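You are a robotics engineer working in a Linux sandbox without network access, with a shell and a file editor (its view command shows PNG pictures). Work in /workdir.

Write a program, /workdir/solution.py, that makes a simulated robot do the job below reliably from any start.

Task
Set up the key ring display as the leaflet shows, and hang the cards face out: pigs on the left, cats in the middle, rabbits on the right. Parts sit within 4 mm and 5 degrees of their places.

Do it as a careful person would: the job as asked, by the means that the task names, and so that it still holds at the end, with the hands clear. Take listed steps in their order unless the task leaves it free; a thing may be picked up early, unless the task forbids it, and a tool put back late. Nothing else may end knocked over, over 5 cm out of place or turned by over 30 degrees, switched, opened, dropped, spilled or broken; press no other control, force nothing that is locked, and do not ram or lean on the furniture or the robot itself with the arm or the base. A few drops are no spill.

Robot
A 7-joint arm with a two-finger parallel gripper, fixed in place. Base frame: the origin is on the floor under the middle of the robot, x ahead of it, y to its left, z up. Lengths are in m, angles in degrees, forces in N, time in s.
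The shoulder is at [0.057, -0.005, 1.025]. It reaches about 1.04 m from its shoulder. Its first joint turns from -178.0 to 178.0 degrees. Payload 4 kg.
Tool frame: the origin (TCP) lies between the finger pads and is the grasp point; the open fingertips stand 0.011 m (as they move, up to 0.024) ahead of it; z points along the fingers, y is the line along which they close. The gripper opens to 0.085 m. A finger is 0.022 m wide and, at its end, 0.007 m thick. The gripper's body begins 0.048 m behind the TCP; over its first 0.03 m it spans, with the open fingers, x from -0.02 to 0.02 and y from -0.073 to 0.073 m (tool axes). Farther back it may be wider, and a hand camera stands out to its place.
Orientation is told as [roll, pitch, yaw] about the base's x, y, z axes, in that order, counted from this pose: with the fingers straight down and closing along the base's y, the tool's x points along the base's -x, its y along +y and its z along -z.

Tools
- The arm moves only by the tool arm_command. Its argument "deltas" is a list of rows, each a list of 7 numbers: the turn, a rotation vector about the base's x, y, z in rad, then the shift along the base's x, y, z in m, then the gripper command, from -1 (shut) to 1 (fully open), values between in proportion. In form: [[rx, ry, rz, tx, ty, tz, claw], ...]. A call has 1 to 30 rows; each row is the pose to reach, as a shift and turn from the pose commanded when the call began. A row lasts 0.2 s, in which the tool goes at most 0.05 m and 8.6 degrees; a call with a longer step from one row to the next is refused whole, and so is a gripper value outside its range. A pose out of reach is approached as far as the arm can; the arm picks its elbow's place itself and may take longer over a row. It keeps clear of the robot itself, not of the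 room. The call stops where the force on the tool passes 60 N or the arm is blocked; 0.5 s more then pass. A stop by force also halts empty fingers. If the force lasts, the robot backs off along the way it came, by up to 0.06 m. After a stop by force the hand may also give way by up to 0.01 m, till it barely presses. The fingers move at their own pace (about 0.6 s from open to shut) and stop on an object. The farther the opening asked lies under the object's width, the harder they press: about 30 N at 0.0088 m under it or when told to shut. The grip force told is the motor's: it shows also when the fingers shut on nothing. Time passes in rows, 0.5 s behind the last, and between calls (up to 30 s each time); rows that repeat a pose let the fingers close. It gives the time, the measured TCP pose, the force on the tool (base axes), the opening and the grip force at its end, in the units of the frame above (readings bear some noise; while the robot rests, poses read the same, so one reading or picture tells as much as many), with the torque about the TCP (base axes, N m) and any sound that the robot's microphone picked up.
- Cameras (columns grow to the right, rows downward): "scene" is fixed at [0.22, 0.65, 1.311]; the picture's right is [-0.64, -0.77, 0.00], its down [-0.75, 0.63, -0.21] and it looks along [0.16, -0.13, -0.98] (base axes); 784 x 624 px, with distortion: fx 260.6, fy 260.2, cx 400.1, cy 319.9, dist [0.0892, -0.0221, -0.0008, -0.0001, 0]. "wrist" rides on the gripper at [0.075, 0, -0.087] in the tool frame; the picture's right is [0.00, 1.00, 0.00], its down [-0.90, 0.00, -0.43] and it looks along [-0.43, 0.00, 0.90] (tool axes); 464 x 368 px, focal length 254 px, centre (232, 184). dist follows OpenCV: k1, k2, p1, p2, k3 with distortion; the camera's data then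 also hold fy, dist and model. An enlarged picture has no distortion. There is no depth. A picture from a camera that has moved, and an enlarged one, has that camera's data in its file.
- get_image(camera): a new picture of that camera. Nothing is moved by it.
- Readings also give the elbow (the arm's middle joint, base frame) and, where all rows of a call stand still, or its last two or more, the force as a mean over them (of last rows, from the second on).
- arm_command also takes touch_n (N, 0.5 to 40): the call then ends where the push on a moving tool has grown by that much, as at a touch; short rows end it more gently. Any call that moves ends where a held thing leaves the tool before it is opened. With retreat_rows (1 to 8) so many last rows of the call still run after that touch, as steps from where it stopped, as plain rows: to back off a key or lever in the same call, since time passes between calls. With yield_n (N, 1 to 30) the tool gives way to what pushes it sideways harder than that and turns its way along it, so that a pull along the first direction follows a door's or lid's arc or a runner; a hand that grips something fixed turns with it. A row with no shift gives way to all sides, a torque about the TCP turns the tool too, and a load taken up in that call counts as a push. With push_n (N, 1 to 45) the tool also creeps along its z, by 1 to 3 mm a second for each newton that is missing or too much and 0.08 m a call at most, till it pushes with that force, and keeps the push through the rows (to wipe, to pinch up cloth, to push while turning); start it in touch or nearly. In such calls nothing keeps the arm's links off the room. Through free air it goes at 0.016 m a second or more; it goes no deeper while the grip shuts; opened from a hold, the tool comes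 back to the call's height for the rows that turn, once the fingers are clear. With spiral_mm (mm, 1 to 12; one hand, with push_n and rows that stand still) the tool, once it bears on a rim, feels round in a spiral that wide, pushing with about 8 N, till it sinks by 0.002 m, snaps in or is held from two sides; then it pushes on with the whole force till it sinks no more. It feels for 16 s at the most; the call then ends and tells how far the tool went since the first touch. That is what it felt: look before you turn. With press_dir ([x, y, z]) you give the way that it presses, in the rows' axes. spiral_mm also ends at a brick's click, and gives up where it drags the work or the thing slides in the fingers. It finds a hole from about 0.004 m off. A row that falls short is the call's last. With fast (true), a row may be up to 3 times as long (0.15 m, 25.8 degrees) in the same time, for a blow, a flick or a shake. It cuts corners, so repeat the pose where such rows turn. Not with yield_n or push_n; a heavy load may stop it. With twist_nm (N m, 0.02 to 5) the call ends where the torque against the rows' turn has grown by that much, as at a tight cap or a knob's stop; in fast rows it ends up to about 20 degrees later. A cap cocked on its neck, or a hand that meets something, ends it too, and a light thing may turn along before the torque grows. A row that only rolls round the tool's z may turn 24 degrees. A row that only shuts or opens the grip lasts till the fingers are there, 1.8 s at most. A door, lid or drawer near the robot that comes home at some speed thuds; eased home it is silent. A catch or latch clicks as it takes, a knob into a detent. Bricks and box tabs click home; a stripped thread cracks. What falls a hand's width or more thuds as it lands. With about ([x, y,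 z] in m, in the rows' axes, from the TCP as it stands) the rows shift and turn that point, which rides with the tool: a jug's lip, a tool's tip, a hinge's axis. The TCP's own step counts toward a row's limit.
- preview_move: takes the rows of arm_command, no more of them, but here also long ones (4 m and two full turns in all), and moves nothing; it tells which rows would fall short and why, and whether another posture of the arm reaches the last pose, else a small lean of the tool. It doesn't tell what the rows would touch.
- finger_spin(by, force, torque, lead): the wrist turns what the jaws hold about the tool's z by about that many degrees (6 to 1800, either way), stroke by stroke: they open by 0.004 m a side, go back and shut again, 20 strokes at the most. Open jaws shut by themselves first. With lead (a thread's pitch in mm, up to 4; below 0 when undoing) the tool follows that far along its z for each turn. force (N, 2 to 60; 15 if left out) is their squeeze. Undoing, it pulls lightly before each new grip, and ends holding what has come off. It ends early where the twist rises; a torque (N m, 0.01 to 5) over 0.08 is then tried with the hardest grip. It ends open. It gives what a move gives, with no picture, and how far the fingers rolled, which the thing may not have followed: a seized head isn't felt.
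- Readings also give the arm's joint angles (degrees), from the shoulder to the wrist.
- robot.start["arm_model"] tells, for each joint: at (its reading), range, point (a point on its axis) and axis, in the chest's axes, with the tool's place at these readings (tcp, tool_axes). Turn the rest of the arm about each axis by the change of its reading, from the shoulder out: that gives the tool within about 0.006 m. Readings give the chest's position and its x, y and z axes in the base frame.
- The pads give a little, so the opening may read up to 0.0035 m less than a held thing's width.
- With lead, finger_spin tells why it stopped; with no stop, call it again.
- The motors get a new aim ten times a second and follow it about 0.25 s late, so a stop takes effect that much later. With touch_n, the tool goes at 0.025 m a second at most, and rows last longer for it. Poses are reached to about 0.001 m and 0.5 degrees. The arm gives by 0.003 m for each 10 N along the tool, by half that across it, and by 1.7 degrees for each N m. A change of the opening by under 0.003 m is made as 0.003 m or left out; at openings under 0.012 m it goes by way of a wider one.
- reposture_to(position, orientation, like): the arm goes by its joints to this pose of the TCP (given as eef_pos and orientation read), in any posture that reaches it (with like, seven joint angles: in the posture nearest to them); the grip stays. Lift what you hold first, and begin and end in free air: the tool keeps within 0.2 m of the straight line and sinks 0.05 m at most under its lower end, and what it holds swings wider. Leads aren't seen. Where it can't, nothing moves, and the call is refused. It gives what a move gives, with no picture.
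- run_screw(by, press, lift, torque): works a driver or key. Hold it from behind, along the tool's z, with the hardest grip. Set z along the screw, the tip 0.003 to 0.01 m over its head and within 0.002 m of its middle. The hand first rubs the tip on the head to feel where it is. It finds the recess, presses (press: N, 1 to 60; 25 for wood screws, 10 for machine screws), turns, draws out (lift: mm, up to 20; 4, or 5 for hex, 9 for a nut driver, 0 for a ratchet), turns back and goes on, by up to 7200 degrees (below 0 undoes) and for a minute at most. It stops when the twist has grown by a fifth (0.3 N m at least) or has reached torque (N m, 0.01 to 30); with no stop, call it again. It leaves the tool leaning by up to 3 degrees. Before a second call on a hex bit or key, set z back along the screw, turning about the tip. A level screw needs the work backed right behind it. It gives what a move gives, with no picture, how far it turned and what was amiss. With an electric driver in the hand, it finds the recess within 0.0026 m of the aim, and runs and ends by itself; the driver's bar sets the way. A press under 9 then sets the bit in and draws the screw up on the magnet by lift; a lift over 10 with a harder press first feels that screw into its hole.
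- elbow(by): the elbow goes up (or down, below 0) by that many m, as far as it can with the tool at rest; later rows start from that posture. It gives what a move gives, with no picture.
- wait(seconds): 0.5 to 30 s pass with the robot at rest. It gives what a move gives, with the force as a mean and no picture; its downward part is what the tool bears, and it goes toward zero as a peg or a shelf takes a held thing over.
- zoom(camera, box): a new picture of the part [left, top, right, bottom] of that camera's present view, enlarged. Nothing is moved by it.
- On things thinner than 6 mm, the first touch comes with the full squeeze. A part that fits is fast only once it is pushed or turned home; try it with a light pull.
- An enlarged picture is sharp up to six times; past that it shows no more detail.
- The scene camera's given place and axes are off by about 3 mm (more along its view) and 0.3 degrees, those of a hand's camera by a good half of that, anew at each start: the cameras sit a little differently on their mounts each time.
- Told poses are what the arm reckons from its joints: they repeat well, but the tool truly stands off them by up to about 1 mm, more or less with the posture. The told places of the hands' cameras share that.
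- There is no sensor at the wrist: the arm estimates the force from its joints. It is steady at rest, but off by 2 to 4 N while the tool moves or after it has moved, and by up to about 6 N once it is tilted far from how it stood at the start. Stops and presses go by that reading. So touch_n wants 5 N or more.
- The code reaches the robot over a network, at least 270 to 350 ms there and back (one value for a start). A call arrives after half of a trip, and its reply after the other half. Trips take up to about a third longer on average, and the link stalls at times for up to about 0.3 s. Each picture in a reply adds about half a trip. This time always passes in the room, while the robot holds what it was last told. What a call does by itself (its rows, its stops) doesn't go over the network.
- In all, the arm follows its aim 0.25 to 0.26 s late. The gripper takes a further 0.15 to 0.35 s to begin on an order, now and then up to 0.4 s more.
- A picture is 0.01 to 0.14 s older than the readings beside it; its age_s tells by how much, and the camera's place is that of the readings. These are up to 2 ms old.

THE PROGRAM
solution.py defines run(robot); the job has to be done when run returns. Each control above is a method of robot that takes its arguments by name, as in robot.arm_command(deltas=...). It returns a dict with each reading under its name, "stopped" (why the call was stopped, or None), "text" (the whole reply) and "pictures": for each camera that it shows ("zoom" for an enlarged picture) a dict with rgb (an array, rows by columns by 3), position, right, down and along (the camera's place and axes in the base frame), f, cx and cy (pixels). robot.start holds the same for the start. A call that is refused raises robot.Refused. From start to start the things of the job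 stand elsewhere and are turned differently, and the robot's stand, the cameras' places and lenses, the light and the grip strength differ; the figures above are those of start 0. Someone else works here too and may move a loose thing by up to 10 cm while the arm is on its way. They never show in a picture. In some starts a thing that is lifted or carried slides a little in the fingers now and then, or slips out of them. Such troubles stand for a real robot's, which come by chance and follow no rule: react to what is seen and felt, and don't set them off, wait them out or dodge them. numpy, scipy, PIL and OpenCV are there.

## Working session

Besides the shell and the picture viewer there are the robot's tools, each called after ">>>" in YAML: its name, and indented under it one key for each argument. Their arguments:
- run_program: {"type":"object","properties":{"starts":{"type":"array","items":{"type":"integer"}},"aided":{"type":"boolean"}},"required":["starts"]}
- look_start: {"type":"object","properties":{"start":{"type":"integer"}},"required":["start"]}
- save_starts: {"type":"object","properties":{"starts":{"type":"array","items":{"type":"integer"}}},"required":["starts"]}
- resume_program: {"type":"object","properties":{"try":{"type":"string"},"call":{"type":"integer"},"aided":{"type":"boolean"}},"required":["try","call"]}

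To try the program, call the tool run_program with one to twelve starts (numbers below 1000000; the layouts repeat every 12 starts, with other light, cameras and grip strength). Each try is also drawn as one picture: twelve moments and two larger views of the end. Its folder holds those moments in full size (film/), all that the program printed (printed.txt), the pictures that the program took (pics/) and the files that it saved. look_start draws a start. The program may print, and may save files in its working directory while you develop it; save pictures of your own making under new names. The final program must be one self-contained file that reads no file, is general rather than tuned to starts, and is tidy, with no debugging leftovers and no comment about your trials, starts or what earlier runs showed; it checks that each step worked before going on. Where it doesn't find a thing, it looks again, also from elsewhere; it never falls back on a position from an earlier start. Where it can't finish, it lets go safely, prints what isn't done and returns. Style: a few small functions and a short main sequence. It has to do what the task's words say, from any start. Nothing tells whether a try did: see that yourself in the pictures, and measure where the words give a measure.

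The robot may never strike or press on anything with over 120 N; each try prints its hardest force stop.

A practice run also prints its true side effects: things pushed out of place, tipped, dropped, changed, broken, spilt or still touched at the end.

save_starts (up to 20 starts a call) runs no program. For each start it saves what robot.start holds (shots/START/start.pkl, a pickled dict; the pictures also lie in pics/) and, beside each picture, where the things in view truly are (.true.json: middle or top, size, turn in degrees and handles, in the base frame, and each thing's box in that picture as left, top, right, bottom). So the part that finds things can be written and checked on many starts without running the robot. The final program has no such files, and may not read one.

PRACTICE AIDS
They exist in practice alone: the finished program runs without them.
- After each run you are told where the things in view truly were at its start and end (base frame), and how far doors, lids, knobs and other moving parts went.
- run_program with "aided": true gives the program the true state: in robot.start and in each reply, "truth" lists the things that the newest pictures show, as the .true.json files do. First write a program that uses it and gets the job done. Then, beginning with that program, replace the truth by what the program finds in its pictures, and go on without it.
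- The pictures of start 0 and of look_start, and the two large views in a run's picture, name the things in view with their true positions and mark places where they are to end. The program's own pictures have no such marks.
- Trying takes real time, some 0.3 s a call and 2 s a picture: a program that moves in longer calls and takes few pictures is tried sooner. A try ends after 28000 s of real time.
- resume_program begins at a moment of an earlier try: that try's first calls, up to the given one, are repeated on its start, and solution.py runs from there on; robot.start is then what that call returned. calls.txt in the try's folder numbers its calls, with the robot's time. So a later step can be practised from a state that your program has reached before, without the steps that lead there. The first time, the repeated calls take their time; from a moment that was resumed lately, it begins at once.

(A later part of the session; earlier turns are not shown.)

```bash
cd /workdir; sed -n 1,12p runs/068_start42/log.txt | cut -c1-220; echo ...; grep -n "" runs/068_start42/log.txt | grep -v "fit#" | sed -n 186,226p | cut -c1-230; cat src/f_vision.py
```

```text
0 0s look_over
21 38s fit#1 pads [0.98 1] [0 0 0] [-0.8 -0.5 -0.6] 
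21 40s recall 
27 116s fit#2 header [0.84 0.83] [127.9 126.3 6.1] [-0.5 0 0.5] 
27 118s fit#3 header [0.84 0.83] [128.3 125.9 3.9] [1 0.6 -0.5] 
27 118s fit#4 header [0.87 1] [1.8 -0.9 0.7] [0.5 -0.1 -0.1] 
27 119s fit#5 header [0.91 0.63] [0.5 -1.6 -0.7] [0.6 0.3 -1.1] 
27 119s fit#6 header [0.87 1] [1.8 -0.9 0.8] [0.5 -0.1 -0.2] 
27 119s fit#7 header [0.91 0.63] [0.5 -1.6 -0.7] [0.6 0.3 -1.2] 
27 119s examine header[-359 -16 26] x[1 0.1 0] z[0 0 -1] -> header[-358 -14 25] x[-1 -0.1 0] z[0 0 1] 
33 133s fit#8 pink card [0.74 1] [0.5 -1.4 -0.2] [0.1 -0.1 0.2] ERR [-1.1 -1.5 -1.4]
33 136s fit#9 pink card [0.74 1] [1.6 -0.1 0.2] [-0.3 -0.1 0] ERR [-1.1 -1.5 -1.5]
...
582:869 1744s insert 0.0 -> True 
590:878 1753s PEGS [-8.6 86] 85 [-8.5 86] 85 [-9.1 86] 85 [-8.6 170] 83 [-8.5 170] 83 [-7.7 171] 81
591:878 1753s carry_out step17 pink card
592:878 1753s free step17 pink card[-61 42 157] x[1 0 0] z[0 -0.1 1]
593:878 1753s park yellow card[335 192 4] x[0 -0.9 0.5] z[-1 0 0] 
594:878 1755s pick yellow card[335 192 4] x[0 -0.9 0.5] z[-1 0 0] grip76@[-8 6 0] z[-0.7 -0.7 0] x[-0.7 0.7 0] 
597:888 1768s grasp -> True w75.9 g12
599:890 1775s TROUBLE Trouble('there is no place for the yellow card as it is held') ['carry_out', 'free', '<genexpr>', 'park', 'bring', 'plan_put']
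600:891 1779s park yellow card[345 203 46] x[0 -0.9 0.5] z[-1 0 0]
601:891 1784s set_down yellow card[345 203 46] x[0 -0.9 0.5] z[-1 0 0]
602:896 1816s arm_command 27 F [-0.7 -0.6 -1.7] w75.9 STOP in row 21: the force on the tool cha 
603:897 1819s arm_command 14 F [-1.2 -0.4 -0.5] w75.9 STOP in row 5: the force on the tool chan 
604:898 1824s arm_command 13 F [-1.3 -0.4 0.1] w75.9 STOP in row 3: the force on the tool chan 
605:900 1829s PEGS [-8.6 85] 85 [-9.2 86] 85 [-9.1 86] 85 [-8.6 170] 83 [-8.5 170] 83 [-7.7 171] 81
606:900 1829s look_over
631:966 1911s recall 
634:972 1935s examine yellow card[-21 -87 10] x[0.1 1 0] z[1 -0.1 -0.3] -> GONE ERR [0.4 -0.8 -0.8]
635:972 1941s rummage 
636:980 1956s examine yellow card[-780 -1491 -1347] x[0 0.8 -0.6] z[1 -0.2 -0.2] -> yellow card[-780 -1491 -1347] x[0 0.8 -0.6] z[1 -0.2 -0.2] ERR [-758.8 -1408.3 -1356.4]
637:980 1956s missing [] undone [17, 18, 19]
638:981 1958s PEGS [-8.6 85] 85 [-9.2 86] 85 [-9.1 86] 85 [-8.6 170] 83 [-8.5 170] 83 [-7.7 171] 81
639:981 1958s carry_out step17 pink card
640:981 1959s pick pink card[302 168 0] x[-0.2 1 -0.2] z[-1 -0.2 0.1] grip46@[0 -4 -22] z[0 0.9 -0.5] x[0 -0.5 -0.9] 
644:989 1970s grasp -> True w45.9 g13
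646:991 1973s put step17 pink card[-62 42 157] x[1 0 0] z[0 -0.1 1] 
657:1010 2035s push left 18.9 yield 0.6
659:1014 2040s release left -0.5
660:1015 2043s insert 0.0 -> True 
671:1030 2058s PEGS [-9.2 85] 86 [-9.2 86] 85 [-9.1 86] 85 [-8.6 170] 84 [-8.5 170] 83 [-7.7 171] 81
672:1030 2058s carry_out step18 yellow card
673:1030 2058s free step18 yellow card[0 41 157] x[1 0 0] z[0 -0.1 1]
674:1030 2058s shove yellow card[-780 -1491 -1347] x[0 0.8 -0.6] z[1 -0.2 -0.2]
675:1030 2059s TROUBLE Trouble("the yellow card can't be reached") ['carry_out', 'free']
676:1031 2060s PEGS [-9.2 85] 86 [-9.2 86] 85 [-9.1 86] 85 [-8.6 170] 84 [-8.5 170] 83 [-7.7 171] 81
677:1031 2060s look_over
701:1091 2181s recall 
702:1091 2188s missing [] undone [18, 19]
703:1092 2192s PEGS [-9.2 85] 86 [-9.2 86] 85 [-9.1 86] 85 [-8.6 170] 84 [-8.5 170] 83 [-7.7 171] 81
704:1092 2192s carry_out step18 yellow card
705:1092 2192s free step18 yellow card[0 41 157] x[1 0 0] z[0 -0.1 1]
706:1092 2192s shove yellow card[-780 -1491 -1347] x[0 0.8 -0.6] z[1 -0.2 -0.2]
# ---------------------------------------------------------------- seeing

# Ranges of hue (degrees), saturation and lightness, on log scales in which the bench top is the reference; of how much
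# darker a thin thing is than what lies beside it; and of the hue without the red that shade adds to it.
ANY = (-999, 999)
COLOURS = {
    "pink": [(-18, 45), (0.17, 2), ANY], "yellow": [(-110, -68), (0.42, 3), (-1.2, 2)],
    "blue": [(115, 170), (0.17, 2), ANY], "green": [(-185, -135), (0.15, 2), ANY],
    "white": [ANY, (-1, 0.15), (-0.25, 2)], "grey": [ANY, (-1, 0.24), (-1.2, 2)], "dark": [ANY, ANY, (-5, -0.45)],
    "red wood": [(-99, -25), (0.17, 0.7), ANY, ANY, (-52, 0)], "pale wood": [(-100, -56), (0.1, 0.45), (0.24, 2)],
    "dark wood": [(-62, 0), (0.15, 2), (-5, -0.2), (0.17, 9)], "lit dark wood": [(-48, 5), (0.08, 2), (-5, -0.1), (0.17, 9)]}
FROM_ABOVE = {"dark wood": "lit dark wood"}    # what tells the top of such a thing from a shadow
SOFTNESS = (3, 0.04, 0.1, 0.1, 3)
PLAIN_WOODS = ("red wood", "pale wood")
WHITE_FROM_BENCH = np.array([-0.19, 0.28, 0], np.float32)


def tones(rgb):
    """Red and blue against green, and lightness, on log scales."""
    logs = np.log(cv2.GaussianBlur(np.float32(rgb), (0, 0), 0.8) + 6)
    return cv2.transform(logs, np.float32([[1, -1, 0], [0, -1, 1], [0.5, 0.5, 0]]))


class View:
    """A picture without distortion, its camera, what is known to stand in it, and maps of its edges and colours."""

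    def __init__(self, rgb, camera, f, centre, white, hand=NO_BOXES):
        self.rgb, self.camera, self.f, self.centre = cv2.GaussianBlur(np.float32(rgb), (0, 0), 0.7), camera, f, centre
        self.eye, self.size = origin(camera), np.array(rgb.shape[1::-1])
        red, blue, light = cv2.split(tones(rgb) - white)
        darker = cv2.morphologyEx(light, cv2.MORPH_BLACKHAT, np.ones((int(0.04 * f) * 2 + 1,) * 2))
        hue = np.degrees(np.arctan2(blue, red))
        self.features, self.maps = (hue, np.hypot(red, blue), light, darker, hue + 10 * np.clip(light, -0.35, 0.2)), {}
        self.depth = np.pad(np.full(self.size[::-1] - 8, np.inf, np.float32), 4)
        self.screen(hand, afresh=False)
        self.past_hand = self.depth.copy()

    def pixels(self, points):
        local = (points - self.eye) @ self.camera[:3, :3]
        return local[..., :2] / np.maximum(local[..., 2:], 0.02) * self.f + self.centre

    def rays(self, pixels):
        return np.append((pixels - self.centre) / self.f, np.ones((len(pixels), 1)), 1) @ self.camera[:3, :3].T

    def screen(self, boxes, afresh=True):
        """Take what lies behind these boxes as out of sight."""
        if afresh:
            self.depth = self.past_hand.copy()
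        for body, corners in zip(boxes, self.pixels(apply(boxes, CORNERS))):
            (left, top), (right, bottom) = np.clip([corners.min(0), corners.max(0) + 1], 0, self.size).astype(int)
            part = self.depth[top:bottom, left:right]
            rays = self.rays(np.mgrid[top:bottom, left:right][::-1].reshape(2, -1).T)
            np.minimum(part, entering(self.eye, rays, body[None]).reshape(part.shape) + 2 * MM, part)

    def spend(self, colour, boxes, left=-0.2):
        """Take this colour within the outlines of these boxes as accounted for, but for what is left."""
        spent = np.zeros(self.depth.shape, np.uint8)
        for corners in self.pixels(apply(boxes, CORNERS)):
            cv2.fillConvexPoly(spent, cv2.convexHull(np.int32(corners.round())), 1)
        np.minimum(self.map(colour), left, out=self.map(colour), where=cv2.dilate(spent, np.ones((5, 5))) > 0)
        self.maps = {key: found for key, found in self.maps.items() if key[0] != colour or not key[1]}

    def edge_map(self):
        """Edge strength from 0 to 1, as a complex number at twice the angle across the edge."""
        light = cv2.blur(self.rgb.mean(2), (7, 7))[..., None] + 40
        gx, gy = (cv2.Sobel(self.rgb, -1, *order, scale=0.125) / light for order in ((1, 0), (0, 1)))
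        doubled = ((gx + 1j * gy) ** 2).sum(2)
        return doubled / (np.abs(doubled) + 0.05 ** 2)

    def colour_map(self, colour):
        """From 1, where the colour is, down to -0.6."""
        inside = [np.minimum(feature - low, high - feature) / soft
                  for feature, (low, high), soft in zip(self.features, COLOURS[colour], SOFTNESS)]
        return np.clip(np.min(inside, 0), -0.6, 1)

    def map(self, name, blur=0):
        if (name, blur) not in self.maps and blur:
            sharp = self.map(name)
            planes = sharp.view(np.float32).reshape(*sharp.shape, -1)
            self.maps[name, blur] = cv2.GaussianBlur(planes, (0, 0), blur).view(sharp.dtype).reshape(sharp.shape)
        elif (name, blur) not in self.maps:
            self.maps[name, blur] = self.edge_map() if name == "edges" else self.colour_map(name)
        return self.maps[name, blur]

    def project(self, poses, points):
        """For the same points at many poses: pixels as complex numbers, their indices, and which are in sight."""
        cameras = np.float32((inv(self.camera) @ poses)[:, :3].transpose(1, 0, 2).reshape(-1, 4))
        x, y, z = (cameras @ np.float32(np.append(points, np.ones((len(points), 1)), 1).T)).reshape(3, len(poses), -1)
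        scale = np.float32(self.f) / np.maximum(z, 0.02)
        u, v = x * scale + np.float32(self.centre[0]), y * scale + np.float32(self.centre[1])
        column, row = (np.clip(w + 0.5, 0, int(size) - 1).astype(np.intp) for w, size in zip((u, v), self.size))
        index = row * self.size[0] + column
        return u + 1j * v, index, (z > 0) & (z < self.depth.take(index))

    def sees(self, shape, T, points):
        """Which of these points of a shape at T are in sight."""
        return self.project(T[None], points)[2][0] & ~hidden(self.eye, apply(T, points), T @ shape.screens)


def showing(shape, eyes):
    """Which edges face each of these eyes, which are given in the shape's own axes."""
    left, right = (eyes @ shape.edges[:, k].T > (shape.edges[:, 0] * shape.edges[:, k]).sum(1) for k in (2, 3))
    return np.where(shape.rounded, left != right, left | right)


def telling(shape, poses):
    """Which spots show their colour at each pose: plain wood looks like the bench, except where it faces up."""
    return (poses[:, 2, :3] @ unit(shape.spots[:, 1]).T > 0.6) | ~np.isin(shape.colours, PLAIN_WOODS)


def match(shape, poses, views, vague):
    """How well colours and edges of the shape agree with the views at each pose, for poses vague by so many m."""
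    score = np.zeros(len(poses))
    area, radius = norm(shape.spots[:, 1], axis=1).sum(), norm(shape.edges[:, 0], axis=1).max()
    outline = norm(shape.edges[:, 1], axis=1) @ np.where(shape.rounded, 0.12, 1)
    for view in views:
        local = apply(inv(view.camera), origin(poses))
        bounds = np.stack([-view.centre, view.size - view.centre]) / view.f * local[:, None, 2:]
        near = (np.abs(local[:, :2] - bounds.mean(1)) < np.ptp(bounds, axis=1) / 2 + 1.3 * radius).all(1)
        if not near.any():
            continue
        T = poses[near]
        eyes = ((view.eye - origin(T))[:, None] @ T[:, :3, :3])[:, 0]
        distance = norm(eyes, axis=1)
        blur = 2 ** int(np.clip(np.round(np.log2(vague * view.f / np.median(distance))), 0, 4))
        _, index, seen = view.project(T, shape.spots[:, 0])
        seen = (seen & telling(shape, T)) * np.maximum(eyes @ shape.spots[:, 1].T - np.prod(shape.spots, 1).sum(1), 0)
        for colour in sorted(set(shape.colours)):
            these = shape.colours == colour
            found = (view.map(colour.lstrip("-"), blur // 2).take(index[:, these]) * seen[:, these]).sum(1)
            score[near] += found / distance / area * (-3 if colour[0] == "-" else 3)
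        shown = showing(shape, eyes)
        rows = np.flatnonzero(shown.any(0))
        middles, index, seen = view.project(T, shape.edges[rows, 0])
        along = view.project(T, shape.edges[rows, 0] + shape.edges[rows, 1] / 10)[0] - middles
        found = -(view.map("edges", blur).take(index) * along.conj() ** 2).real / (np.abs(along) + 1e-6)
        score[near] += (found * (seen & shown[:, rows])).sum(1) * distance / view.f * 25 * blur ** 0.6 / outline
    return score


def climb(shape, starts, views, spread, axes=np.eye(3), rounds=8, crowd=56):
    """From each start, the best matching pose within about spread (a step), by the cross-entropy method."""
    best, root = np.zeros((len(starts), 1, 6)), np.tile(np.eye(6), (len(starts), 1, 1))
    middle = best
    for vague in np.geomspace(max(spread[3:].max() / 2, 0.7 * MM), 0.5 * MM, rounds):
        steps = np.concatenate([best, middle + rng.normal(size=(len(starts), crowd, 6)) @ root], 1)
        poses = nudged(starts[:, None], steps * spread, axes)
        score = match(shape, poses.reshape(-1, 4, 4), views, vague).reshape(len(starts), -1) - 0.004 * (steps ** 2).sum(2)
        elite = np.take_along_axis(steps, np.argsort(-score)[:, :crowd // 7, None], 1)
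        away, best, middle = elite - middle, elite[:, :1], elite.mean(1, keepdims=True)
        scatter = 0.75 * np.swapaxes(away, 1, 2) @ away / away.shape[1] + 0.2 * np.swapaxes(root, 1, 2) @ root
        root = np.swapaxes(np.linalg.cholesky(scatter), 1, 2)
    return nudged(starts, best[:, 0] * spread, axes), score.max(1)


def edge_misses(shape, T, view, reach):
    """For the edges in sight: middles, directions across them in the picture, how far off the picture's nearest
    edge within reach (m) is, in pixels and in reaches, how strong that edge is, and their lengths in pixels."""
    shown = showing(shape, apply(inv(T), view.eye[None]))[0] & view.sees(shape, T, shape.edges[:, 0])
    middles, extents = apply(T, shape.edges[shown, 0]), shape.edges[shown, 1] @ T[:3, :3].T
    pixels = view.pixels(middles)
    along = (view.pixels(middles + extents / 10) - pixels) * 10
    across, reach = unit(along[:, ::-1] * [1, -1]), max(reach * view.f / norm(view.eye - origin(T)), 1.2)
    if not shown.any():
        return middles, across, *np.zeros((4, 0))
    offsets = np.arange(-np.ceil(1.5 * reach) - 1, np.ceil(1.5 * reach) + 1.1, 0.5)
    grid = np.float32(pixels[:, None] + across[:, None] * offsets[:, None])
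    profile = sum(cv2.remap(view.rgb, grid + np.float32(k * unit(along)[:, None]), None, cv2.INTER_LINEAR,
                            borderMode=cv2.BORDER_REPLICATE) for k in (-1.5, 0, 1.5)) / 3
    slope = norm(profile[:, 2:] - profile[:, :-2], axis=2)
    strength = 1 - 1 / (1 + (slope / (profile[:, 1:-1].mean(2) + 40) / 0.03) ** 2)
    before, here, after = slope[:, :-2], slope[:, 1:-1], slope[:, 2:]
    peaks = (here >= before) * (here > after) * strength[:, 1:-1]
    pick = np.arange(len(peaks)), (peaks * here ** 0.5 * np.exp(-(offsets[2:-2] / reach) ** 2)).argmax(1)
    fine = 0.25 * (after - before)[pick] / np.maximum((2 * here - before - after)[pick], 1e-6)
    off = offsets[2:-2][pick[1]] + np.clip(fine, -0.5, 0.5)
    return middles, across, off, off / reach, peaks[pick], norm(along, axis=1)


def refine(shape, T, prior, views, spread, axes=np.eye(3)):
    """T moved onto the edges in the views, and held near prior as far as spread says. Each 10 mm of edge is
    trusted to half a pixel and 0.12 mm."""
    for reach in np.array([1.5, 1, 0.7, 0.5, 0.4, 0.4]) * MM:
        from_prior = (step_between(prior, T).reshape(2, 3) @ axes).ravel()
        rows, misses = [np.diag(1 / spread)], [-from_prior / spread]
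        for view in views:
            middles, across, off, share, strength, length = edge_misses(shape, T, view, reach)
            moved = apply(nudged(T, np.eye(6) * 1e-5, axes) @ inv(T), middles)
            slopes = ((view.pixels(moved) - view.pixels(middles)) * across).sum(2).T / 1e-5
            per_mm = view.f * MM / norm(middles - view.eye, axis=1)
            weight = np.sqrt(strength * length / per_mm / 10 / (1 + (share / 0.4) ** 2)) / np.hypot(0.5, 0.12 * per_mm)
            rows.append(slopes * weight[:, None])
            misses.append(off * weight)
        T = nudged(T, np.linalg.lstsq(np.concatenate(rows), np.concatenate(misses), rcond=None)[0], axes)
    return T


def agreement(kind, T, views):
    """The shares of the edges and of the colour in sight that the views bear out, and how much is in sight."""
    shape, edges, colours = kind.shape, np.array([0, 1e-6]), np.array([0, 1e-10])
    middles, areas = np.swapaxes(shape.spots[(shape.colours == kind.colour) & telling(shape, T[None])[0]], 0, 1)
    for view in views:
        _, _, _, share, strength, length = edge_misses(shape, T, view, 0.6 * MM)
        edges += length @ (strength * np.exp(-share ** 2)), length.sum()
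        seen = np.maximum((unit(apply(inv(T), view.eye[None]) - middles) * areas).sum(1), 0) * view.sees(shape, T, middles)
        colours += seen @ (view.map(kind.colour).take(view.project(T[None], middles)[1][0]) > 0), seen.sum()
    return np.array([edges[0] / edges[1], colours[0] / colours[1], colours[1] / (norm(areas, axis=1).sum() + 1e-8)])


def darkness(view, poses, outline, outward):
    """For each pose: how much darker the view is just within an outline (in mm) than just outside it."""
    inside, outside = (view.features[2].take(view.project(poses, (outline + s * outward) * MM)[1]) for s in (-0.7, 0.7))
    return np.minimum(outside - inside, 0.6).mean(1)


def leeway(tilt, yaw, across, up):
    """A spread: degrees about the level axes and the upright one, mm along them."""
    return np.concatenate([np.radians([tilt, tilt, yaw]), np.array([across, across, up]) * MM])


def slack(kind, mm):
    """The spread within which no corner of a thing on the bench moves by much more than so many mm."""
    angle = np.degrees(mm * MM / norm(kind.shape.edges[:, 0], axis=1).max())
    return leeway(angle, 1.5 * angle, mm, mm / 2)


def best_fit(kind, starts, views, spread, axes=np.eye(3), searching=True):
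    """The pose near one of the starts that matches the views best, and how far they bear it out."""
    starts = np.reshape(starts, (-1, 4, 4))
    found, score = climb(kind.shape, starts, views, spread, axes) if searching else (starts, np.zeros(len(starts)))
    found = np.array([refine(kind.shape, found[k], starts[k], views, spread, axes) for k in np.argsort(-score)[:4]])
    best = found[match(kind.shape, found, views, 0.5 * MM).argmax()]
    shares = agreement(kind, best, views)
    FITLOG(kind, starts[0], best, views, shares, (shares > kind.least).all(), axes)
    return best, shares


def slid(kind, T, views):
    """T, or a pose along the length of a long thing that matches clearly better: its long edges fit there as well."""
    sizes = norm(kind.shape.boxes[0, :3, :3], axis=0)
    if sizes.max() < 0.1:
        return T
    slides = np.arange(-50, 51) * 2 * MM
    poses = T @ shift(slides[:, None] * np.eye(3)[sizes.argmax()])
    scores = match(kind.shape, poses, views, MM)
    return T if scores.max() < 1.03 * scores[np.abs(slides) < 5 * MM].max() else poses[scores.argmax()]


def fit(kind, starts, views, spread):
    """The best fit, or None if the views don't show such a thing there."""
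    best, shares = best_fit(kind, starts, views, spread)
    if (better := slid(kind, best, views) if kind.lies else best) is not best:
        best, shares = best_fit(kind, better, views, spread)
    return best if (shares > kind.least).all() else None


def track(thing, kind, views, spreads, axes=np.eye(3), enough=0.78):
    """Set a thing's pose by these views: on the nearest edges, or within the first spread, unless a wider one
    matches clearly better. Gives how far its farthest corner has moved."""
    before, fits = thing.corners, []
    for count, spread in zip((1, 4, 5, 8), (spreads[0], *spreads)):
        starts = nudged(thing.pose, rng.normal(size=(count, 6)) * (spread - spreads[0]) * 0.7, axes)
        found, (edges, colour, _) = best_fit(kind, starts, views, spread, axes, count > 1)
        if edges > min(kind.least[0], 0.42) and colour > kind.least[1] - 0.38:
            fits.append((edges - min(0.4 * (1 - edges), 0.12) * (spread is not spreads[0]), found))
        if fits and max(fits, key=itemgetter(0))[0] > (enough if count > 1 else max(enough, 0.8)):
            break
    if not fits:
        raise Trouble(f"the {kind.shape.name} is not where it was thought to be")
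    thing.pose = max(fits, key=itemgetter(0))[1]
    return norm(thing.corners - before, axis=1).max()


def settled(kind, T):
    """T, set exactly upright or flat where that moves no part of a thing of this kind by much."""
    axes = T[:3, 2:3].T if len(kind.same) > 1 else T[:3, :3].T
    up = max(np.concatenate([axes, -axes]), key=lambda axis: axis[2])
    flat = nudged(T, np.append(np.cross(up, Z), np.zeros(3)))
    moved = norm(Thing(kind, flat).corners - Thing(kind, T).corners, axis=1).max()
    return T if kind in CARDS or moved > 3.5 * MM else flat


def in_sight(thing, views):
    """The thing's kind without what is hidden of it, so that no fit gains by drawing it out of its place."""
    shape = copy.copy(thing.kind.shape)
    edges, spots = (np.any([view.sees(shape, thing.pose, rows[:, 0]) for view in views], 0)
                    for rows in (shape.edges, shape.spots))
    lengths = norm(shape.edges[:, 1], axis=1)
    if lengths @ edges < min(0.2, 0.12 * lengths.sum()):
        raise Hidden(f"the {shape.name} is hidden")
    shape.edges, shape.rounded = shape.edges[edges], shape.rounded[edges]
    if spots.any():
        shape.spots, shape.colours = shape.spots[spots], shape.colours[spots]
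    return replace(thing.kind, shape=shape)


def refit(thing, views, mm):
    """Track a thing that stands or lies within about so many mm of where it was."""
    wide, thing.pose = slack(thing.kind, mm), settled(thing.kind, thing.pose)
    steady = thing.kind not in CARDS and np.abs(thing.pose[2, :3]).max() > 0.9999
    close = np.minimum(wide, leeway(0.3, 90, 99, 0.7) if steady else leeway(3, 90, 99, 99))
    return track(thing, in_sight(thing, views), views, [close, *(np.minimum(k * wide, leeway(6, 90, 99, 99)) for k in (2, 4))])
```

```bash
cd /workdir; cat src/g_bench.py; cat dev/hooks.py
```

```text
# ---------------------------------------------------------------- finding things on the bench

WORK_AREA = box(1120, (-215, 380), 2000)
FLUSH, LEANING = 0.7, 12
PEG_RIMS = MM * np.array([[((0, y, 19 * s), (0, y, 32 * s)) for y in (-2, 0, 2)] for s in (-1, 1)]
                         + [[((0, 2 * s, z), (0, 7 * s, z)) for z in (-17, 0, 17)] for s in (-1, 1)])


def lowest(shape, poses):
    """The height of the lowest corner at each pose."""
    return apply(poses[..., None, :, :] @ shape.boxes, CORNERS)[..., 2].min((-1, -2))


def within(region, points):
    return (np.abs(apply(inv(region), points)) < 1).all(-1)


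def all_boxes(things, part="boxes"):
    return np.concatenate([NO_BOXES] + [getattr(thing, part) for thing in things])


def best_few(poses, scores, count):
    """The best poses that differ from each other."""
    poses, kept = poses[np.argsort(-scores)], []
    while len(poses) and len(kept) < count:
        kept.append(poses[0])
        distance, angle = apart(poses, poses[0])
        poses = poses[(distance > 0.015) | (angle > 25)]
    return np.array(kept)


def patches(view, colour, least, join, wanted, count=800):
    """Rays through the patches of a colour, most of them near a patch's middle; gaps of join pixels are closed."""
    mask = cv2.morphologyEx(np.uint8(view.map(colour, 2) > least), cv2.MORPH_CLOSE, np.ones((join, join)))
    _, labels, stats, middles = cv2.connectedComponentsWithStats(mask)
    rows, columns = np.nonzero(labels)
    pixels, labels = np.stack([columns, rows], 1), labels[rows, columns]
    chance = wanted(view.rays(pixels)) / np.sqrt(stats[labels, cv2.CC_STAT_AREA])
    if not chance.any():
        return np.zeros((0, 3))
    drawn = rng.choice(len(pixels), count, p=chance / chance.sum())
    middles = middles[labels[drawn]]
    return view.rays(middles + (pixels[drawn] - middles) * rng.uniform(0, 1, (count, 1)) ** 2)


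def tilts(kind):
    """The degrees of tilt with which a kind of thing is looked for, in turn."""
    return [LEANING] * 2 if kind in CARDS else [FLUSH, FLUSH if kind in (LEAFLET, PLINTH, *PACKING) else LEANING]


def account_for(thing, views):
    """Take what a thing hides in these views as out of sight, and its colour as explained; on a holder or the plinth,
    that colour may still be a part's that lies there."""
    own = thing.kind.colour
    for view in views:
        view.screen(thing.screens, afresh=False)
        for colour in {own, "white" if thing.kind in CARDS else FROM_ABOVE.get(own, own)}:
            view.spend(colour, thing.boxes, 0.08 if thing.kind in (PLINTH, *PACKING) else -0.2)


def standing_out(poses, views):
    """For pegs at these poses: how much darker they are than what lies past their ends and sides, at the least.
    The shadow at the foot of a block looks like a peg in all but this."""
    total, count = np.zeros((2, len(poses), len(PEG_RIMS)))
    for view in views:
        _, index, seen = view.project(poses @ turn(Z, heading(origin(inv(poses) @ view.camera))), PEG_RIMS.reshape(-1, 3))
        light, seen = view.features[2].take(index).reshape(-1, 4, 3, 2), seen.reshape(-1, 4, 3, 2).all(3)
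        total += (np.minimum(light[..., 1] - light[..., 0], 0.5) * seen).sum(2)
        count += seen.sum(2)
    return (total / (count + 0.5)).min(1)


class Bench:
    """What is known of the bench: the frame of the kit's board, the things on and around it, the part that each
    finished step has placed, and the tool poses at which something has failed."""

    def __init__(self, frame):
        self.frame, self.things, self.placed, self.failures = frame, [], {}, []

    def all(self, kind):
        return [thing for thing in self.things if thing.kind is kind]

    def one(self, kind):
        if not self.all(kind):
            raise Trouble(f"the {kind.shape.name} is not to be seen")
        return self.all(kind)[0]

    def boxes(self, *without, part="boxes"):
        return all_boxes([thing for thing in self.things if thing not in without], part)

    def loose(self, kinds):
        return [thing for thing in self.things if thing.kind in kinds and thing not in self.placed.values()]

    def ground(self):
        return self.frame @ [BOARD, TABLE]

    def obstacles(self, *without):
        return np.concatenate([self.ground(), self.frame @ WALLS, self.boxes(*without)])

    def reframe(self):
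        """Set the frame of the board by its holders, if they stand as packed."""
        seen, packed = origin(np.array([self.one(kind).pose for kind in PACKING])), origin(np.array(list(PACKING.values())))
        twist = turn(Z, heading(seen[1:].mean(0) - seen[0]) - heading(packed[1:].mean(0) - packed[0]))
        frame = shift(seen.mean(0)) @ twist @ shift(-packed.mean(0))
        if norm(apply(frame, packed) - seen, axis=1).max() < 6 * MM:
            self.frame = frame

    def display(self):
        """The broad parts of the display so far, and all of them as one thing."""
        broad = {step: part for step, part in self.placed.items() if step.kind in (PLINTH, POST, PANEL, HEADER)}
        shape = joined(*[(step.kind.shape, step.pose) for step in broad])
        return broad.values(), Thing(Kind(shape, "red wood", 1, [EYE], least=(0.45, 0, 0)), level(self.one(PLINTH).pose))

    def stand(self, T):
        """Take the display to stand at this pose, with all its parts in their places."""
        for step, part in self.placed.items():
            part.pose = T @ step.rest

    def homes(self, kind):
        """The poses in which a kind of part is packed."""
        if kind in LAID_OUT:
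            return self.frame @ np.reshape(LAID_OUT[kind], (-1, 4, 4))
        holder, poses, _ = SLOTS[kind]
        return self.one(holder).pose @ poses @ (at(y=-3.3) @ turn(X, 6) if kind in CARDS else EYE)

    def floor(self):
        """The boxes that things can lie on."""
        return np.concatenate([self.ground(), all_boxes([thing for thing in self.things if thing.kind in (PLINTH, *PACKING)])])

    def holds(self, points):
        """Which points are on the part of the bench where things may lie."""
        behind = [within(thing.pose @ box(440, (0, 400), 1000), points) for thing in self.all(LEAFLET)]
        return within(self.frame @ WORK_AREA, points) & ~np.any(behind, 0)

    def floor_points(self):
        """A grid of points just over all on which things may lie."""
        eye = origin(self.frame) + 20 * Z
        ways = origin(self.frame @ products(at(x=np.arange(-550, 551, 22)), at(y=np.arange(-180, 331, 22)))) - eye
        points = eye + ways * entering(eye, ways, self.floor())[:, None] + 5 * MM * Z
        return points[self.holds(points)]

    def bears(self, thing):
        """Whether a thing rests on something, and is not sunk into the bench."""
        over, beside = (clearance(thing.boxes[None], boxes)[0] for boxes in (self.ground(), self.boxes(thing)))
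        return over > -6.5 * MM and min(over, beside) < 6.5 * MM

    def credit(self, thing, views):
        """By how much the views, each by itself, bear a thing out better than they must. One that cuts into others
        needs more."""
        cuts = clearance(thing.boxes[None], self.boxes(thing))[0] < -6 * MM
        shares = [best_fit(thing.kind, thing.pose, [view], leeway(1, 1, 1, 1), searching=False)[1][0] for view in views]
        return np.mean(shares) - (0.75 if cuts else 0.58) - (not self.bears(thing))

    def guesses(self, kind, view, tilt):
        """Poses in which a thing would lie, give or take some degrees of tilt, where the view shows its colour."""
        def reach(rays, height):
            return view.eye + rays * ((height - view.eye[2]) / rays[:, 2])[:, None]

        colour = FROM_ABOVE.get(kind.colour, kind.colour)
        rays = np.concatenate([patches(view, colour, *rule, lambda rays: self.holds(reach(rays, self.frame[2, 3])))
                               for rule in ((0.1, 7), (0.05, 55))])
        tilts = turn(X, rng.standard_t(3, len(rays)) * tilt) @ turn(Y, rng.standard_t(3, len(rays)) * tilt / 2)
        poses = turn(Z, rng.uniform(0, 360, len(rays))) @ tilts @ rng.choice(kind.lies, len(rays))
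        heights = view.eye[2] + rays[:, 2] * np.minimum(entering(view.eye, rays, self.floor()), 2)
        lifts = -lowest(kind.shape, poses)
        tops = lifts * (kind in (POST, PANEL))
        poses[:, :3, 3] = reach(rays, heights + lifts + tops) - tops[:, None] * Z
        return poses

    def search(self, kind, views, tilt=FLUSH, hints=NO_BOXES):
        """Look all over the views for one more thing of a kind."""
        poses = self.homes(kind) if kind is LEAFLET else np.concatenate([self.guesses(kind, view, tilt) for view in views])
        if not len(poses):
            return None

        def bonus(poses):
            return 3 * len(views) * standing_out(poses, views) if kind is PEG else 0

        poses = np.concatenate([hints, best_few(poses, match(kind.shape, poses, views, 4 * MM) + bonus(poses), 10)])
        poses, scores = climb(kind.shape, poses, views, leeway(tilt, 10, 10, 4 + tilt / 4))
        poses = best_few(poses, scores + bonus(poses), max(8 // len(kind.alike), 1) if tilt > FLUSH else 1)
        found = fit(kind, products(poses, kind.alike), views, leeway(tilt / 2, 3, 3, 2))
        return None if found is None or kind is PEG and standing_out(found[None], views)[0] < 0.08 else settled(kind, found)

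    def missing(self):
        return [kind for kind in KINDS if len(self.all(kind)) < kind.count]

    def add(self, thing, views):
        self.things.append(thing)
        account_for(thing, views)

    def seek(self, views, kinds=KINDS):
        """Add the missing things that the views show, flush on what bears them or else leaning. Gives those things."""
        count = len(self.things)
        for kind in kinds:
            for tilt in tilts(kind) * kind.count:
                if kind in self.missing() and (found := self.search(kind, views, tilt)) is not None:
                    self.add(Thing(kind, found, kind in MARKS), views)
        return self.things[count:]

    def find(self, kind, starts, views, spread):
        """Add a thing of this kind at each of the starts where the views show one."""
        for start in starts[np.argsort(-match(kind.shape, starts, views, 2 * MM))]:
            if len(self.all(kind)) < kind.count and agreement(kind, start, views)[1] > 0.5 * kind.least[1]:
                found = fit(kind, [start] * 2, views, spread)
                if found is not None:
                    self.add(Thing(kind, settled(kind, found), kind is HEADER), views)



# ======== dev hooks
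import re, os, pickle, time, traceback, sys
np.set_printoptions(linewidth=250, suppress=True, precision=2)
NAMED = {q.shape.name: q for q in KINDS}
class DEV: calls = 0; t0 = time.time(); depth = 0; nfit = 0; hands = None; log = None; troubles = 0; t = 0
CH = np.random.default_rng(int(re.sub(r'\D', '', os.path.basename(os.getcwd())) or 0)); PLAN = {k: CH.integers(n) for k, n in dict(post=4, anel=3, ader=2, nial=2, peg=5, card=6).items()}
class Halt(BaseException): pass
def LOG(*a): print('%d %.0fs ' % (DEV.calls, time.time() - DEV.t0) + re.sub(r'\.(?=[ \]])', '', re.sub(r'(?<=[ \[]) +| +(?=\])', '', ' '.join(map(str, a)))).replace('-0 ', '0 ').replace('-0]', '0]'), file=DEV.log, flush=True)
def bf(T):
    L = inv(DEV.hands.bench.frame) @ T if DEV.hands else T
    return '%s x%s z%s' % ((origin(L) / MM).round().astype(int), L[:3, 0].round(1), L[:3, 2].round(1))
def overlay(v, s, T):
    im = np.ascontiguousarray(np.uint8(np.clip(v.rgb, 0, 255))[..., ::-1])
    m = apply(T, s.edges[:, 0]); e = s.edges[:, 1] @ T[:3, :3].T; e = unit(e) * np.minimum(norm(e, axis=1), 0.006)[:, None]
    ok = showing(s, apply(inv(T), v.eye[None]))[0] & v.sees(s, T, s.edges[:, 0])
    for a, b in zip(v.pixels(m - e / 4)[ok], v.pixels(m + e / 4)[ok]):
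        if abs(a).max() < 5000: cv2.line(im, tuple(np.int32(a * 16)), tuple(np.int32(b * 16)), (255, 0, 0) if 'blue' not in s.name else (0, 0, 255), 1, cv2.LINE_AA, 4)
    return im
WORDS = {'pink card': 'pig', 'yellow card': 'cat', 'blue card': 'rabbit', 'peg': 'wooden peg', 'panel': 'peg panel', 'post': 'post', 'plinth': 'plinth', 'header': 'header', 'finial': 'finial'}
def err(kind, T, axes):
    c = [np.array(t['centre']) for t in getattr(DEV, 'truth', None) or [] if WORDS.get(kind.shape.name, '?') in t['name'] and 'centre' in t]
    mid = origin(T @ (at(z=-3.4) if kind is FINIAL else at(y=-6.3) if kind in CARDS else EYE))
    return 'ERR %s' % ((min((mid - q for q in c), key=norm) @ DEV.hands.bench.frame[:3, :3]) / MM).round(1) if c else ''
def FITLOG(kind, start, best, views, shares, ok, axes):
    if kind is None: return LOG(start)
    if views and views[0].size[0] > 500: return
    DEV.nfit += 1; d = (step_between(start, best).reshape(2, 3) @ axes)
    LOG('fit#%d' % DEV.nfit, kind.shape.name, shares[:2], np.degrees(d[0]).round(1), (d[1] / MM).round(1), err(kind, best, axes))
    if views and views[0].size[0] < 500:
        cv2.imwrite('fits/%d.jpg' % DEV.nfit, np.hstack([overlay(v, kind.shape, best) for v in views]))
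        pickle.dump((kind.shape.name, start, best, axes, [(cv2.imencode('.png', v.raw)[1], v.camera, v.f, v.centre, v.white, v.scr) for v in views]), open('fits/%d.pkl' % DEV.nfit, 'wb'))
_vi, _vs = View.__init__, View.screen
def vi(self, rgb, camera, f, centre, white, hand=NO_BOXES): self.scr = NO_BOXES; self.hand = hand; _vi(self, rgb, camera, f, centre, white, hand); self.raw, self.white = np.uint8(rgb), white
def vs(self, boxes, afresh=True): self.scr = np.concatenate([self.hand, boxes]) if afresh else np.concatenate([self.scr, boxes]); _vs(self, boxes, afresh)
View.__init__, View.screen = vi, vs
class Proxy:
    def __init__(self, robot): self.r, self.start, self.Refused = robot, robot.start, robot.Refused
    def __getattr__(self, name):
        def call(**k):
            arm = DEV.hands and DEV.hands.arm
            if CFG.get('chaos') and arm and arm.held and getattr(DEV, 'fuse', None) is not None and name in ('reposture_to', 'arm_command'):
                DEV.fuse -= 1 if name == 'reposture_to' else 0.3
                if DEV.fuse < 0 or DEV.place:
                    DEV.fuse = None
                    if name == 'reposture_to':
                        with suppress(Trouble): arm.reposture(arm.joints + CH.uniform(0.15, 0.9) * (np.array(k['like']) - arm.joints))
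                    if arm.held:
                        LOG('CHAOS drop', brief(arm.held)); asked = arm.asked; arm.fingers(min(arm.width + 0.012, OPEN)); arm.fingers(asked)
                    raise Slipped('chaos')
            DEV.calls += 1
            try: r = getattr(self.r, name)(**k)
            except self.Refused as e: DEV.calls -= 1; LOG('REFUSED', name, str(e)[:150]); raise
            if r.get('stopped') or ('touch_n' in k and norm(r['force'])>4.5) or 'thud' in r['text']:
                LOG(name, len(k.get('deltas', [])), 'F', np.round(r['force'], 1), 'w%.1f' % (r['width'] / MM), 'STOP ' + str(r['stopped'])[8:44] if r.get('stopped') else '', 'THUD' * ('thud' in r['text']))
            if name not in ('zoom', 'get_image'):
                print(DEV.calls, name[:3], len(k.get('deltas', [])), 'dt%.1f' % (r['t'] - DEV.t), (np.array(k['deltas'][-1][3:6]) / MM).round(1) if 'deltas' in k else '', (np.array(r['eef_pos']) / MM).round(1), np.round(r['orientation'], 1), 'q', np.round(r['joint angles']).astype(int), 'F', np.round(r['force'], 1), 'w%.1f' % (r['width'] / MM), r['stopped'] or '', file=DEV.log2, flush=True)
                if CFG.get('film', 0) and DEV.calls >= CFG['film']: self.r.get_image(camera='wrist')
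            DEV.t = r.get('t', DEV.t); DEV.truth = r.get('truth')
            if DEV.calls >= CFG.get('until', 1e9): raise Halt('until')
            if time.time() - DEV.t0 > CFG.get('limit', 3000): raise Halt('time')
            return r
        return call
def pegs():
    if not getattr(DEV, 'truth', None): return
    T = DEV.hands.arm.robot.r.get_image(camera='scene')['truth']; DEV.calls += 1
    P = [t for t in T if 'plinth' in t['name']][0]; R = turn(Z, P['yaw'])[:3, :3]
    rows = sorted(((t['centre'][2] > 0.9, ((np.array(t['centre']) - P['centre']) @ R / MM).round(1), t.get('tilt')) for t in T if 'wooden peg' in t['name'] and t['centre'][2] > 0.82), key=lambda r: (r[0], r[1][0]))
    LOG('PEGS', *['%s %s' % (r[1][1:], r[2]) for r in rows])
def save(tag):
    h = DEV.hands; b = h.bench; ix = b.things.index
    st = dict(things=[(t.kind.shape.name, t.pose, t.doubtful) for t in b.things], placed={STEPS.index(s): ix(t) for s, t in b.placed.items() if t in b.things}, frame=b.frame,
              cam={k: v for k, v in vars(h.camera).items() if k != 'arm'}, held=ix(h.arm.held) if h.arm.held else None, hold=h.arm.hold, asked=h.arm.asked, width=h.width, tag=tag,
              joints=h.arm.joints, tool=h.arm.tool, armwidth=h.arm.width)
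    pickle.dump(st, open('state/%d.pkl' % DEV.calls, 'wb'))
def restore(st, arm):
    e = Lookout.__new__(Lookout); e.arm, e.surveys = arm, 1; e.camera = HandCamera.__new__(HandCamera); vars(e.camera).update(st['cam'], arm=arm)
    e.bench = b = Bench(st['frame']); b.things = [Thing(NAMED[n], *P) for n, *P in st['things']]; b.placed = {STEPS[s]: b.things[t] for s, t in st['placed'].items()}
    arm.brink = b.frame @ at(y=-110); arm.gripped = arm.width; arm.asked, arm.hold, arm.held = st['asked'], st['hold'], None if st['held'] is None else b.things[st['held']]
    return e
def brief(a):
    if isinstance(a, Thing): return a.kind.shape.name + bf(a.pose)
    if isinstance(a, Place): return ('step%d ' % STEPS.index(a.drawn or a) if (a.drawn or a) in STEPS else 'slot ' if a.mouths else 'rest ') + a.kind.shape.name + (bf(a.pose) if a not in STEPS else '')
    if isinstance(a, Grip): return 'grip%.0f@%s z%s x%s' % (a.width / MM, (origin(a.pose @ shift(Z * fingertip(a.width))) / MM).round().astype(int), a.pose[:3, 2].round(1), a.pose[:3, 0].round(1))
    if isinstance(a, np.ndarray) and a.shape == (3,): return str((a / MM).round(1))
    return ''
def traced(owner, name, saves=False, result=False):
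    f = getattr(owner, name) if owner else globals()[name]
    def g(*a, **k):
        if name == 'carry_out' and STEPS.index(a[1]) > 8: pegs()
        if saves: save(name)
        if name == 'carry_out' and STEPS.index(a[1]) > CFG.get('last', 99): raise Halt('last step')
        if not result: LOG(name, *map(brief, a))
        DEV.depth += 1
        if name in ('insert', 'grasp'): DEV.place = a[1] if name == 'insert' else None
        try: r = f(*a, **k)
        finally: DEV.depth -= 1
        if name == 'grasp' and r and CFG.get('chaos') and a[2].width < 0.08:
            key = a[1].kind.shape.name[-4:]; DEV.fuse = None
            if key in PLAN:
                PLAN[key] -= 1
                if PLAN[key] < 0: DEV.fuse = CH.uniform(0.1, 1.6); PLAN[key] = CH.integers(2, 9) if key in ('card', 'peg') else 99
        if result: LOG(name, a[2] / MM if name == 'insert' else '', '->', r, 'w%.1f g%.0f' % (DEV.hands.arm.width / MM, DEV.hands.arm.reply['gripper_force']) if name == 'grasp' else '')
        return r
    setattr(owner, name, g) if owner else globals().update({name: g})
for n in ('carry_out', 'put', 'pick'): traced(Handler, n, True)
_wd = Handler.withdraw
def wd(self, kind, *first):
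    if self.arm.held and getattr(DEV, 'place', None): LOG('release left %.1f' % (self.short_of(DEV.place) / MM))
    _wd(self, kind, *first)
Handler.withdraw = wd
for n in ('park', 'free', 'reseat', 'set_down', 'shove', 'scoop'): traced(Handler, n)
for n in ('grasp', 'insert'): traced(Handler, n, result=True)
for n in ('inspect', 'read', 'rummage', 'recall'): traced(Lookout, n)
_ex = Lookout.examine
def ex(self, thing):
    was = brief(thing); r = _ex(self, thing); LOG('examine', was, '->', brief(thing) if r else 'GONE', err(thing.kind, thing.pose, None)); return r
Lookout.examine = ex
traced(None, 'set_plinth', True); traced(None, 'drag')
_lo, _hi, _li, _bo, _run = Lookout.look_over, Handler.__init__, Lookout.__init__, back_off, run
def lo(self):
    if CFG.pop('skip', 0): return
    len(self.bench.placed) > 8 and pegs(); LOG('look_over'); _lo(self); save('looked'); LOG('missing', [k.shape.name for k in self.bench.missing()], 'undone', [STEPS.index(s) for s in undone(self.bench)])
def hi(self, *a):
    _hi(self, *a); DEV.hands = self
    if 'state' in CFG: self.width = CFG['st']['width']
def li(self, arm):
    if 'state' in CFG: CFG['st'] = pickle.load(open(CFG['state'], 'rb')); vars(self).update(vars(restore(CFG['st'], arm)))
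    else: _li(self, arm)
def back_off(*a):
    LOG('TROUBLE', repr(sys.exc_info()[1]), [f.name for f in traceback.extract_tb(sys.exc_info()[2]) if f.name != 'g'][1:]); DEV.troubles += 1; save('trouble')
    n = len(DEV.hands.bench.placed); DEV.same = getattr(DEV, 'same', 0) + 1 if n == getattr(DEV, 'n', -1) else 1; DEV.n = n
    if DEV.troubles > CFG.get('troubles', 99) or DEV.same > CFG.get('same', 5): raise Halt('troubles')
    _bo(*a)
Lookout.look_over, Handler.__init__, Lookout.__init__ = lo, hi, li
def run(robot):
    DEV.log, DEV.log2 = open('log.txt', 'w'), open('moves.txt', 'w'); os.makedirs('fits', exist_ok=True); os.makedirs('state', exist_ok=True); DEV.t0 = time.time(); DEV.calls = CFG.get('call', 0)
    import cProfile; prof = cProfile.Profile(time.process_time)
    if CFG.get('prof') and os.getcwd().endswith(str(CFG['prof'])): prof.enable()
    try: _run(Proxy(robot))
    except Halt as e: print('halt', e)
    except Exception: LOG(traceback.format_exc()); print(traceback.format_exc()[-300:])
    prof.disable(); CFG.get('prof') and prof.dump_stats('prof')
    LOG('END t', DEV.t); print('calls', DEV.calls, 'real', round(time.time() - DEV.t0), 'cpu', round(time.process_time()), 'troubles', DEV.troubles)
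```

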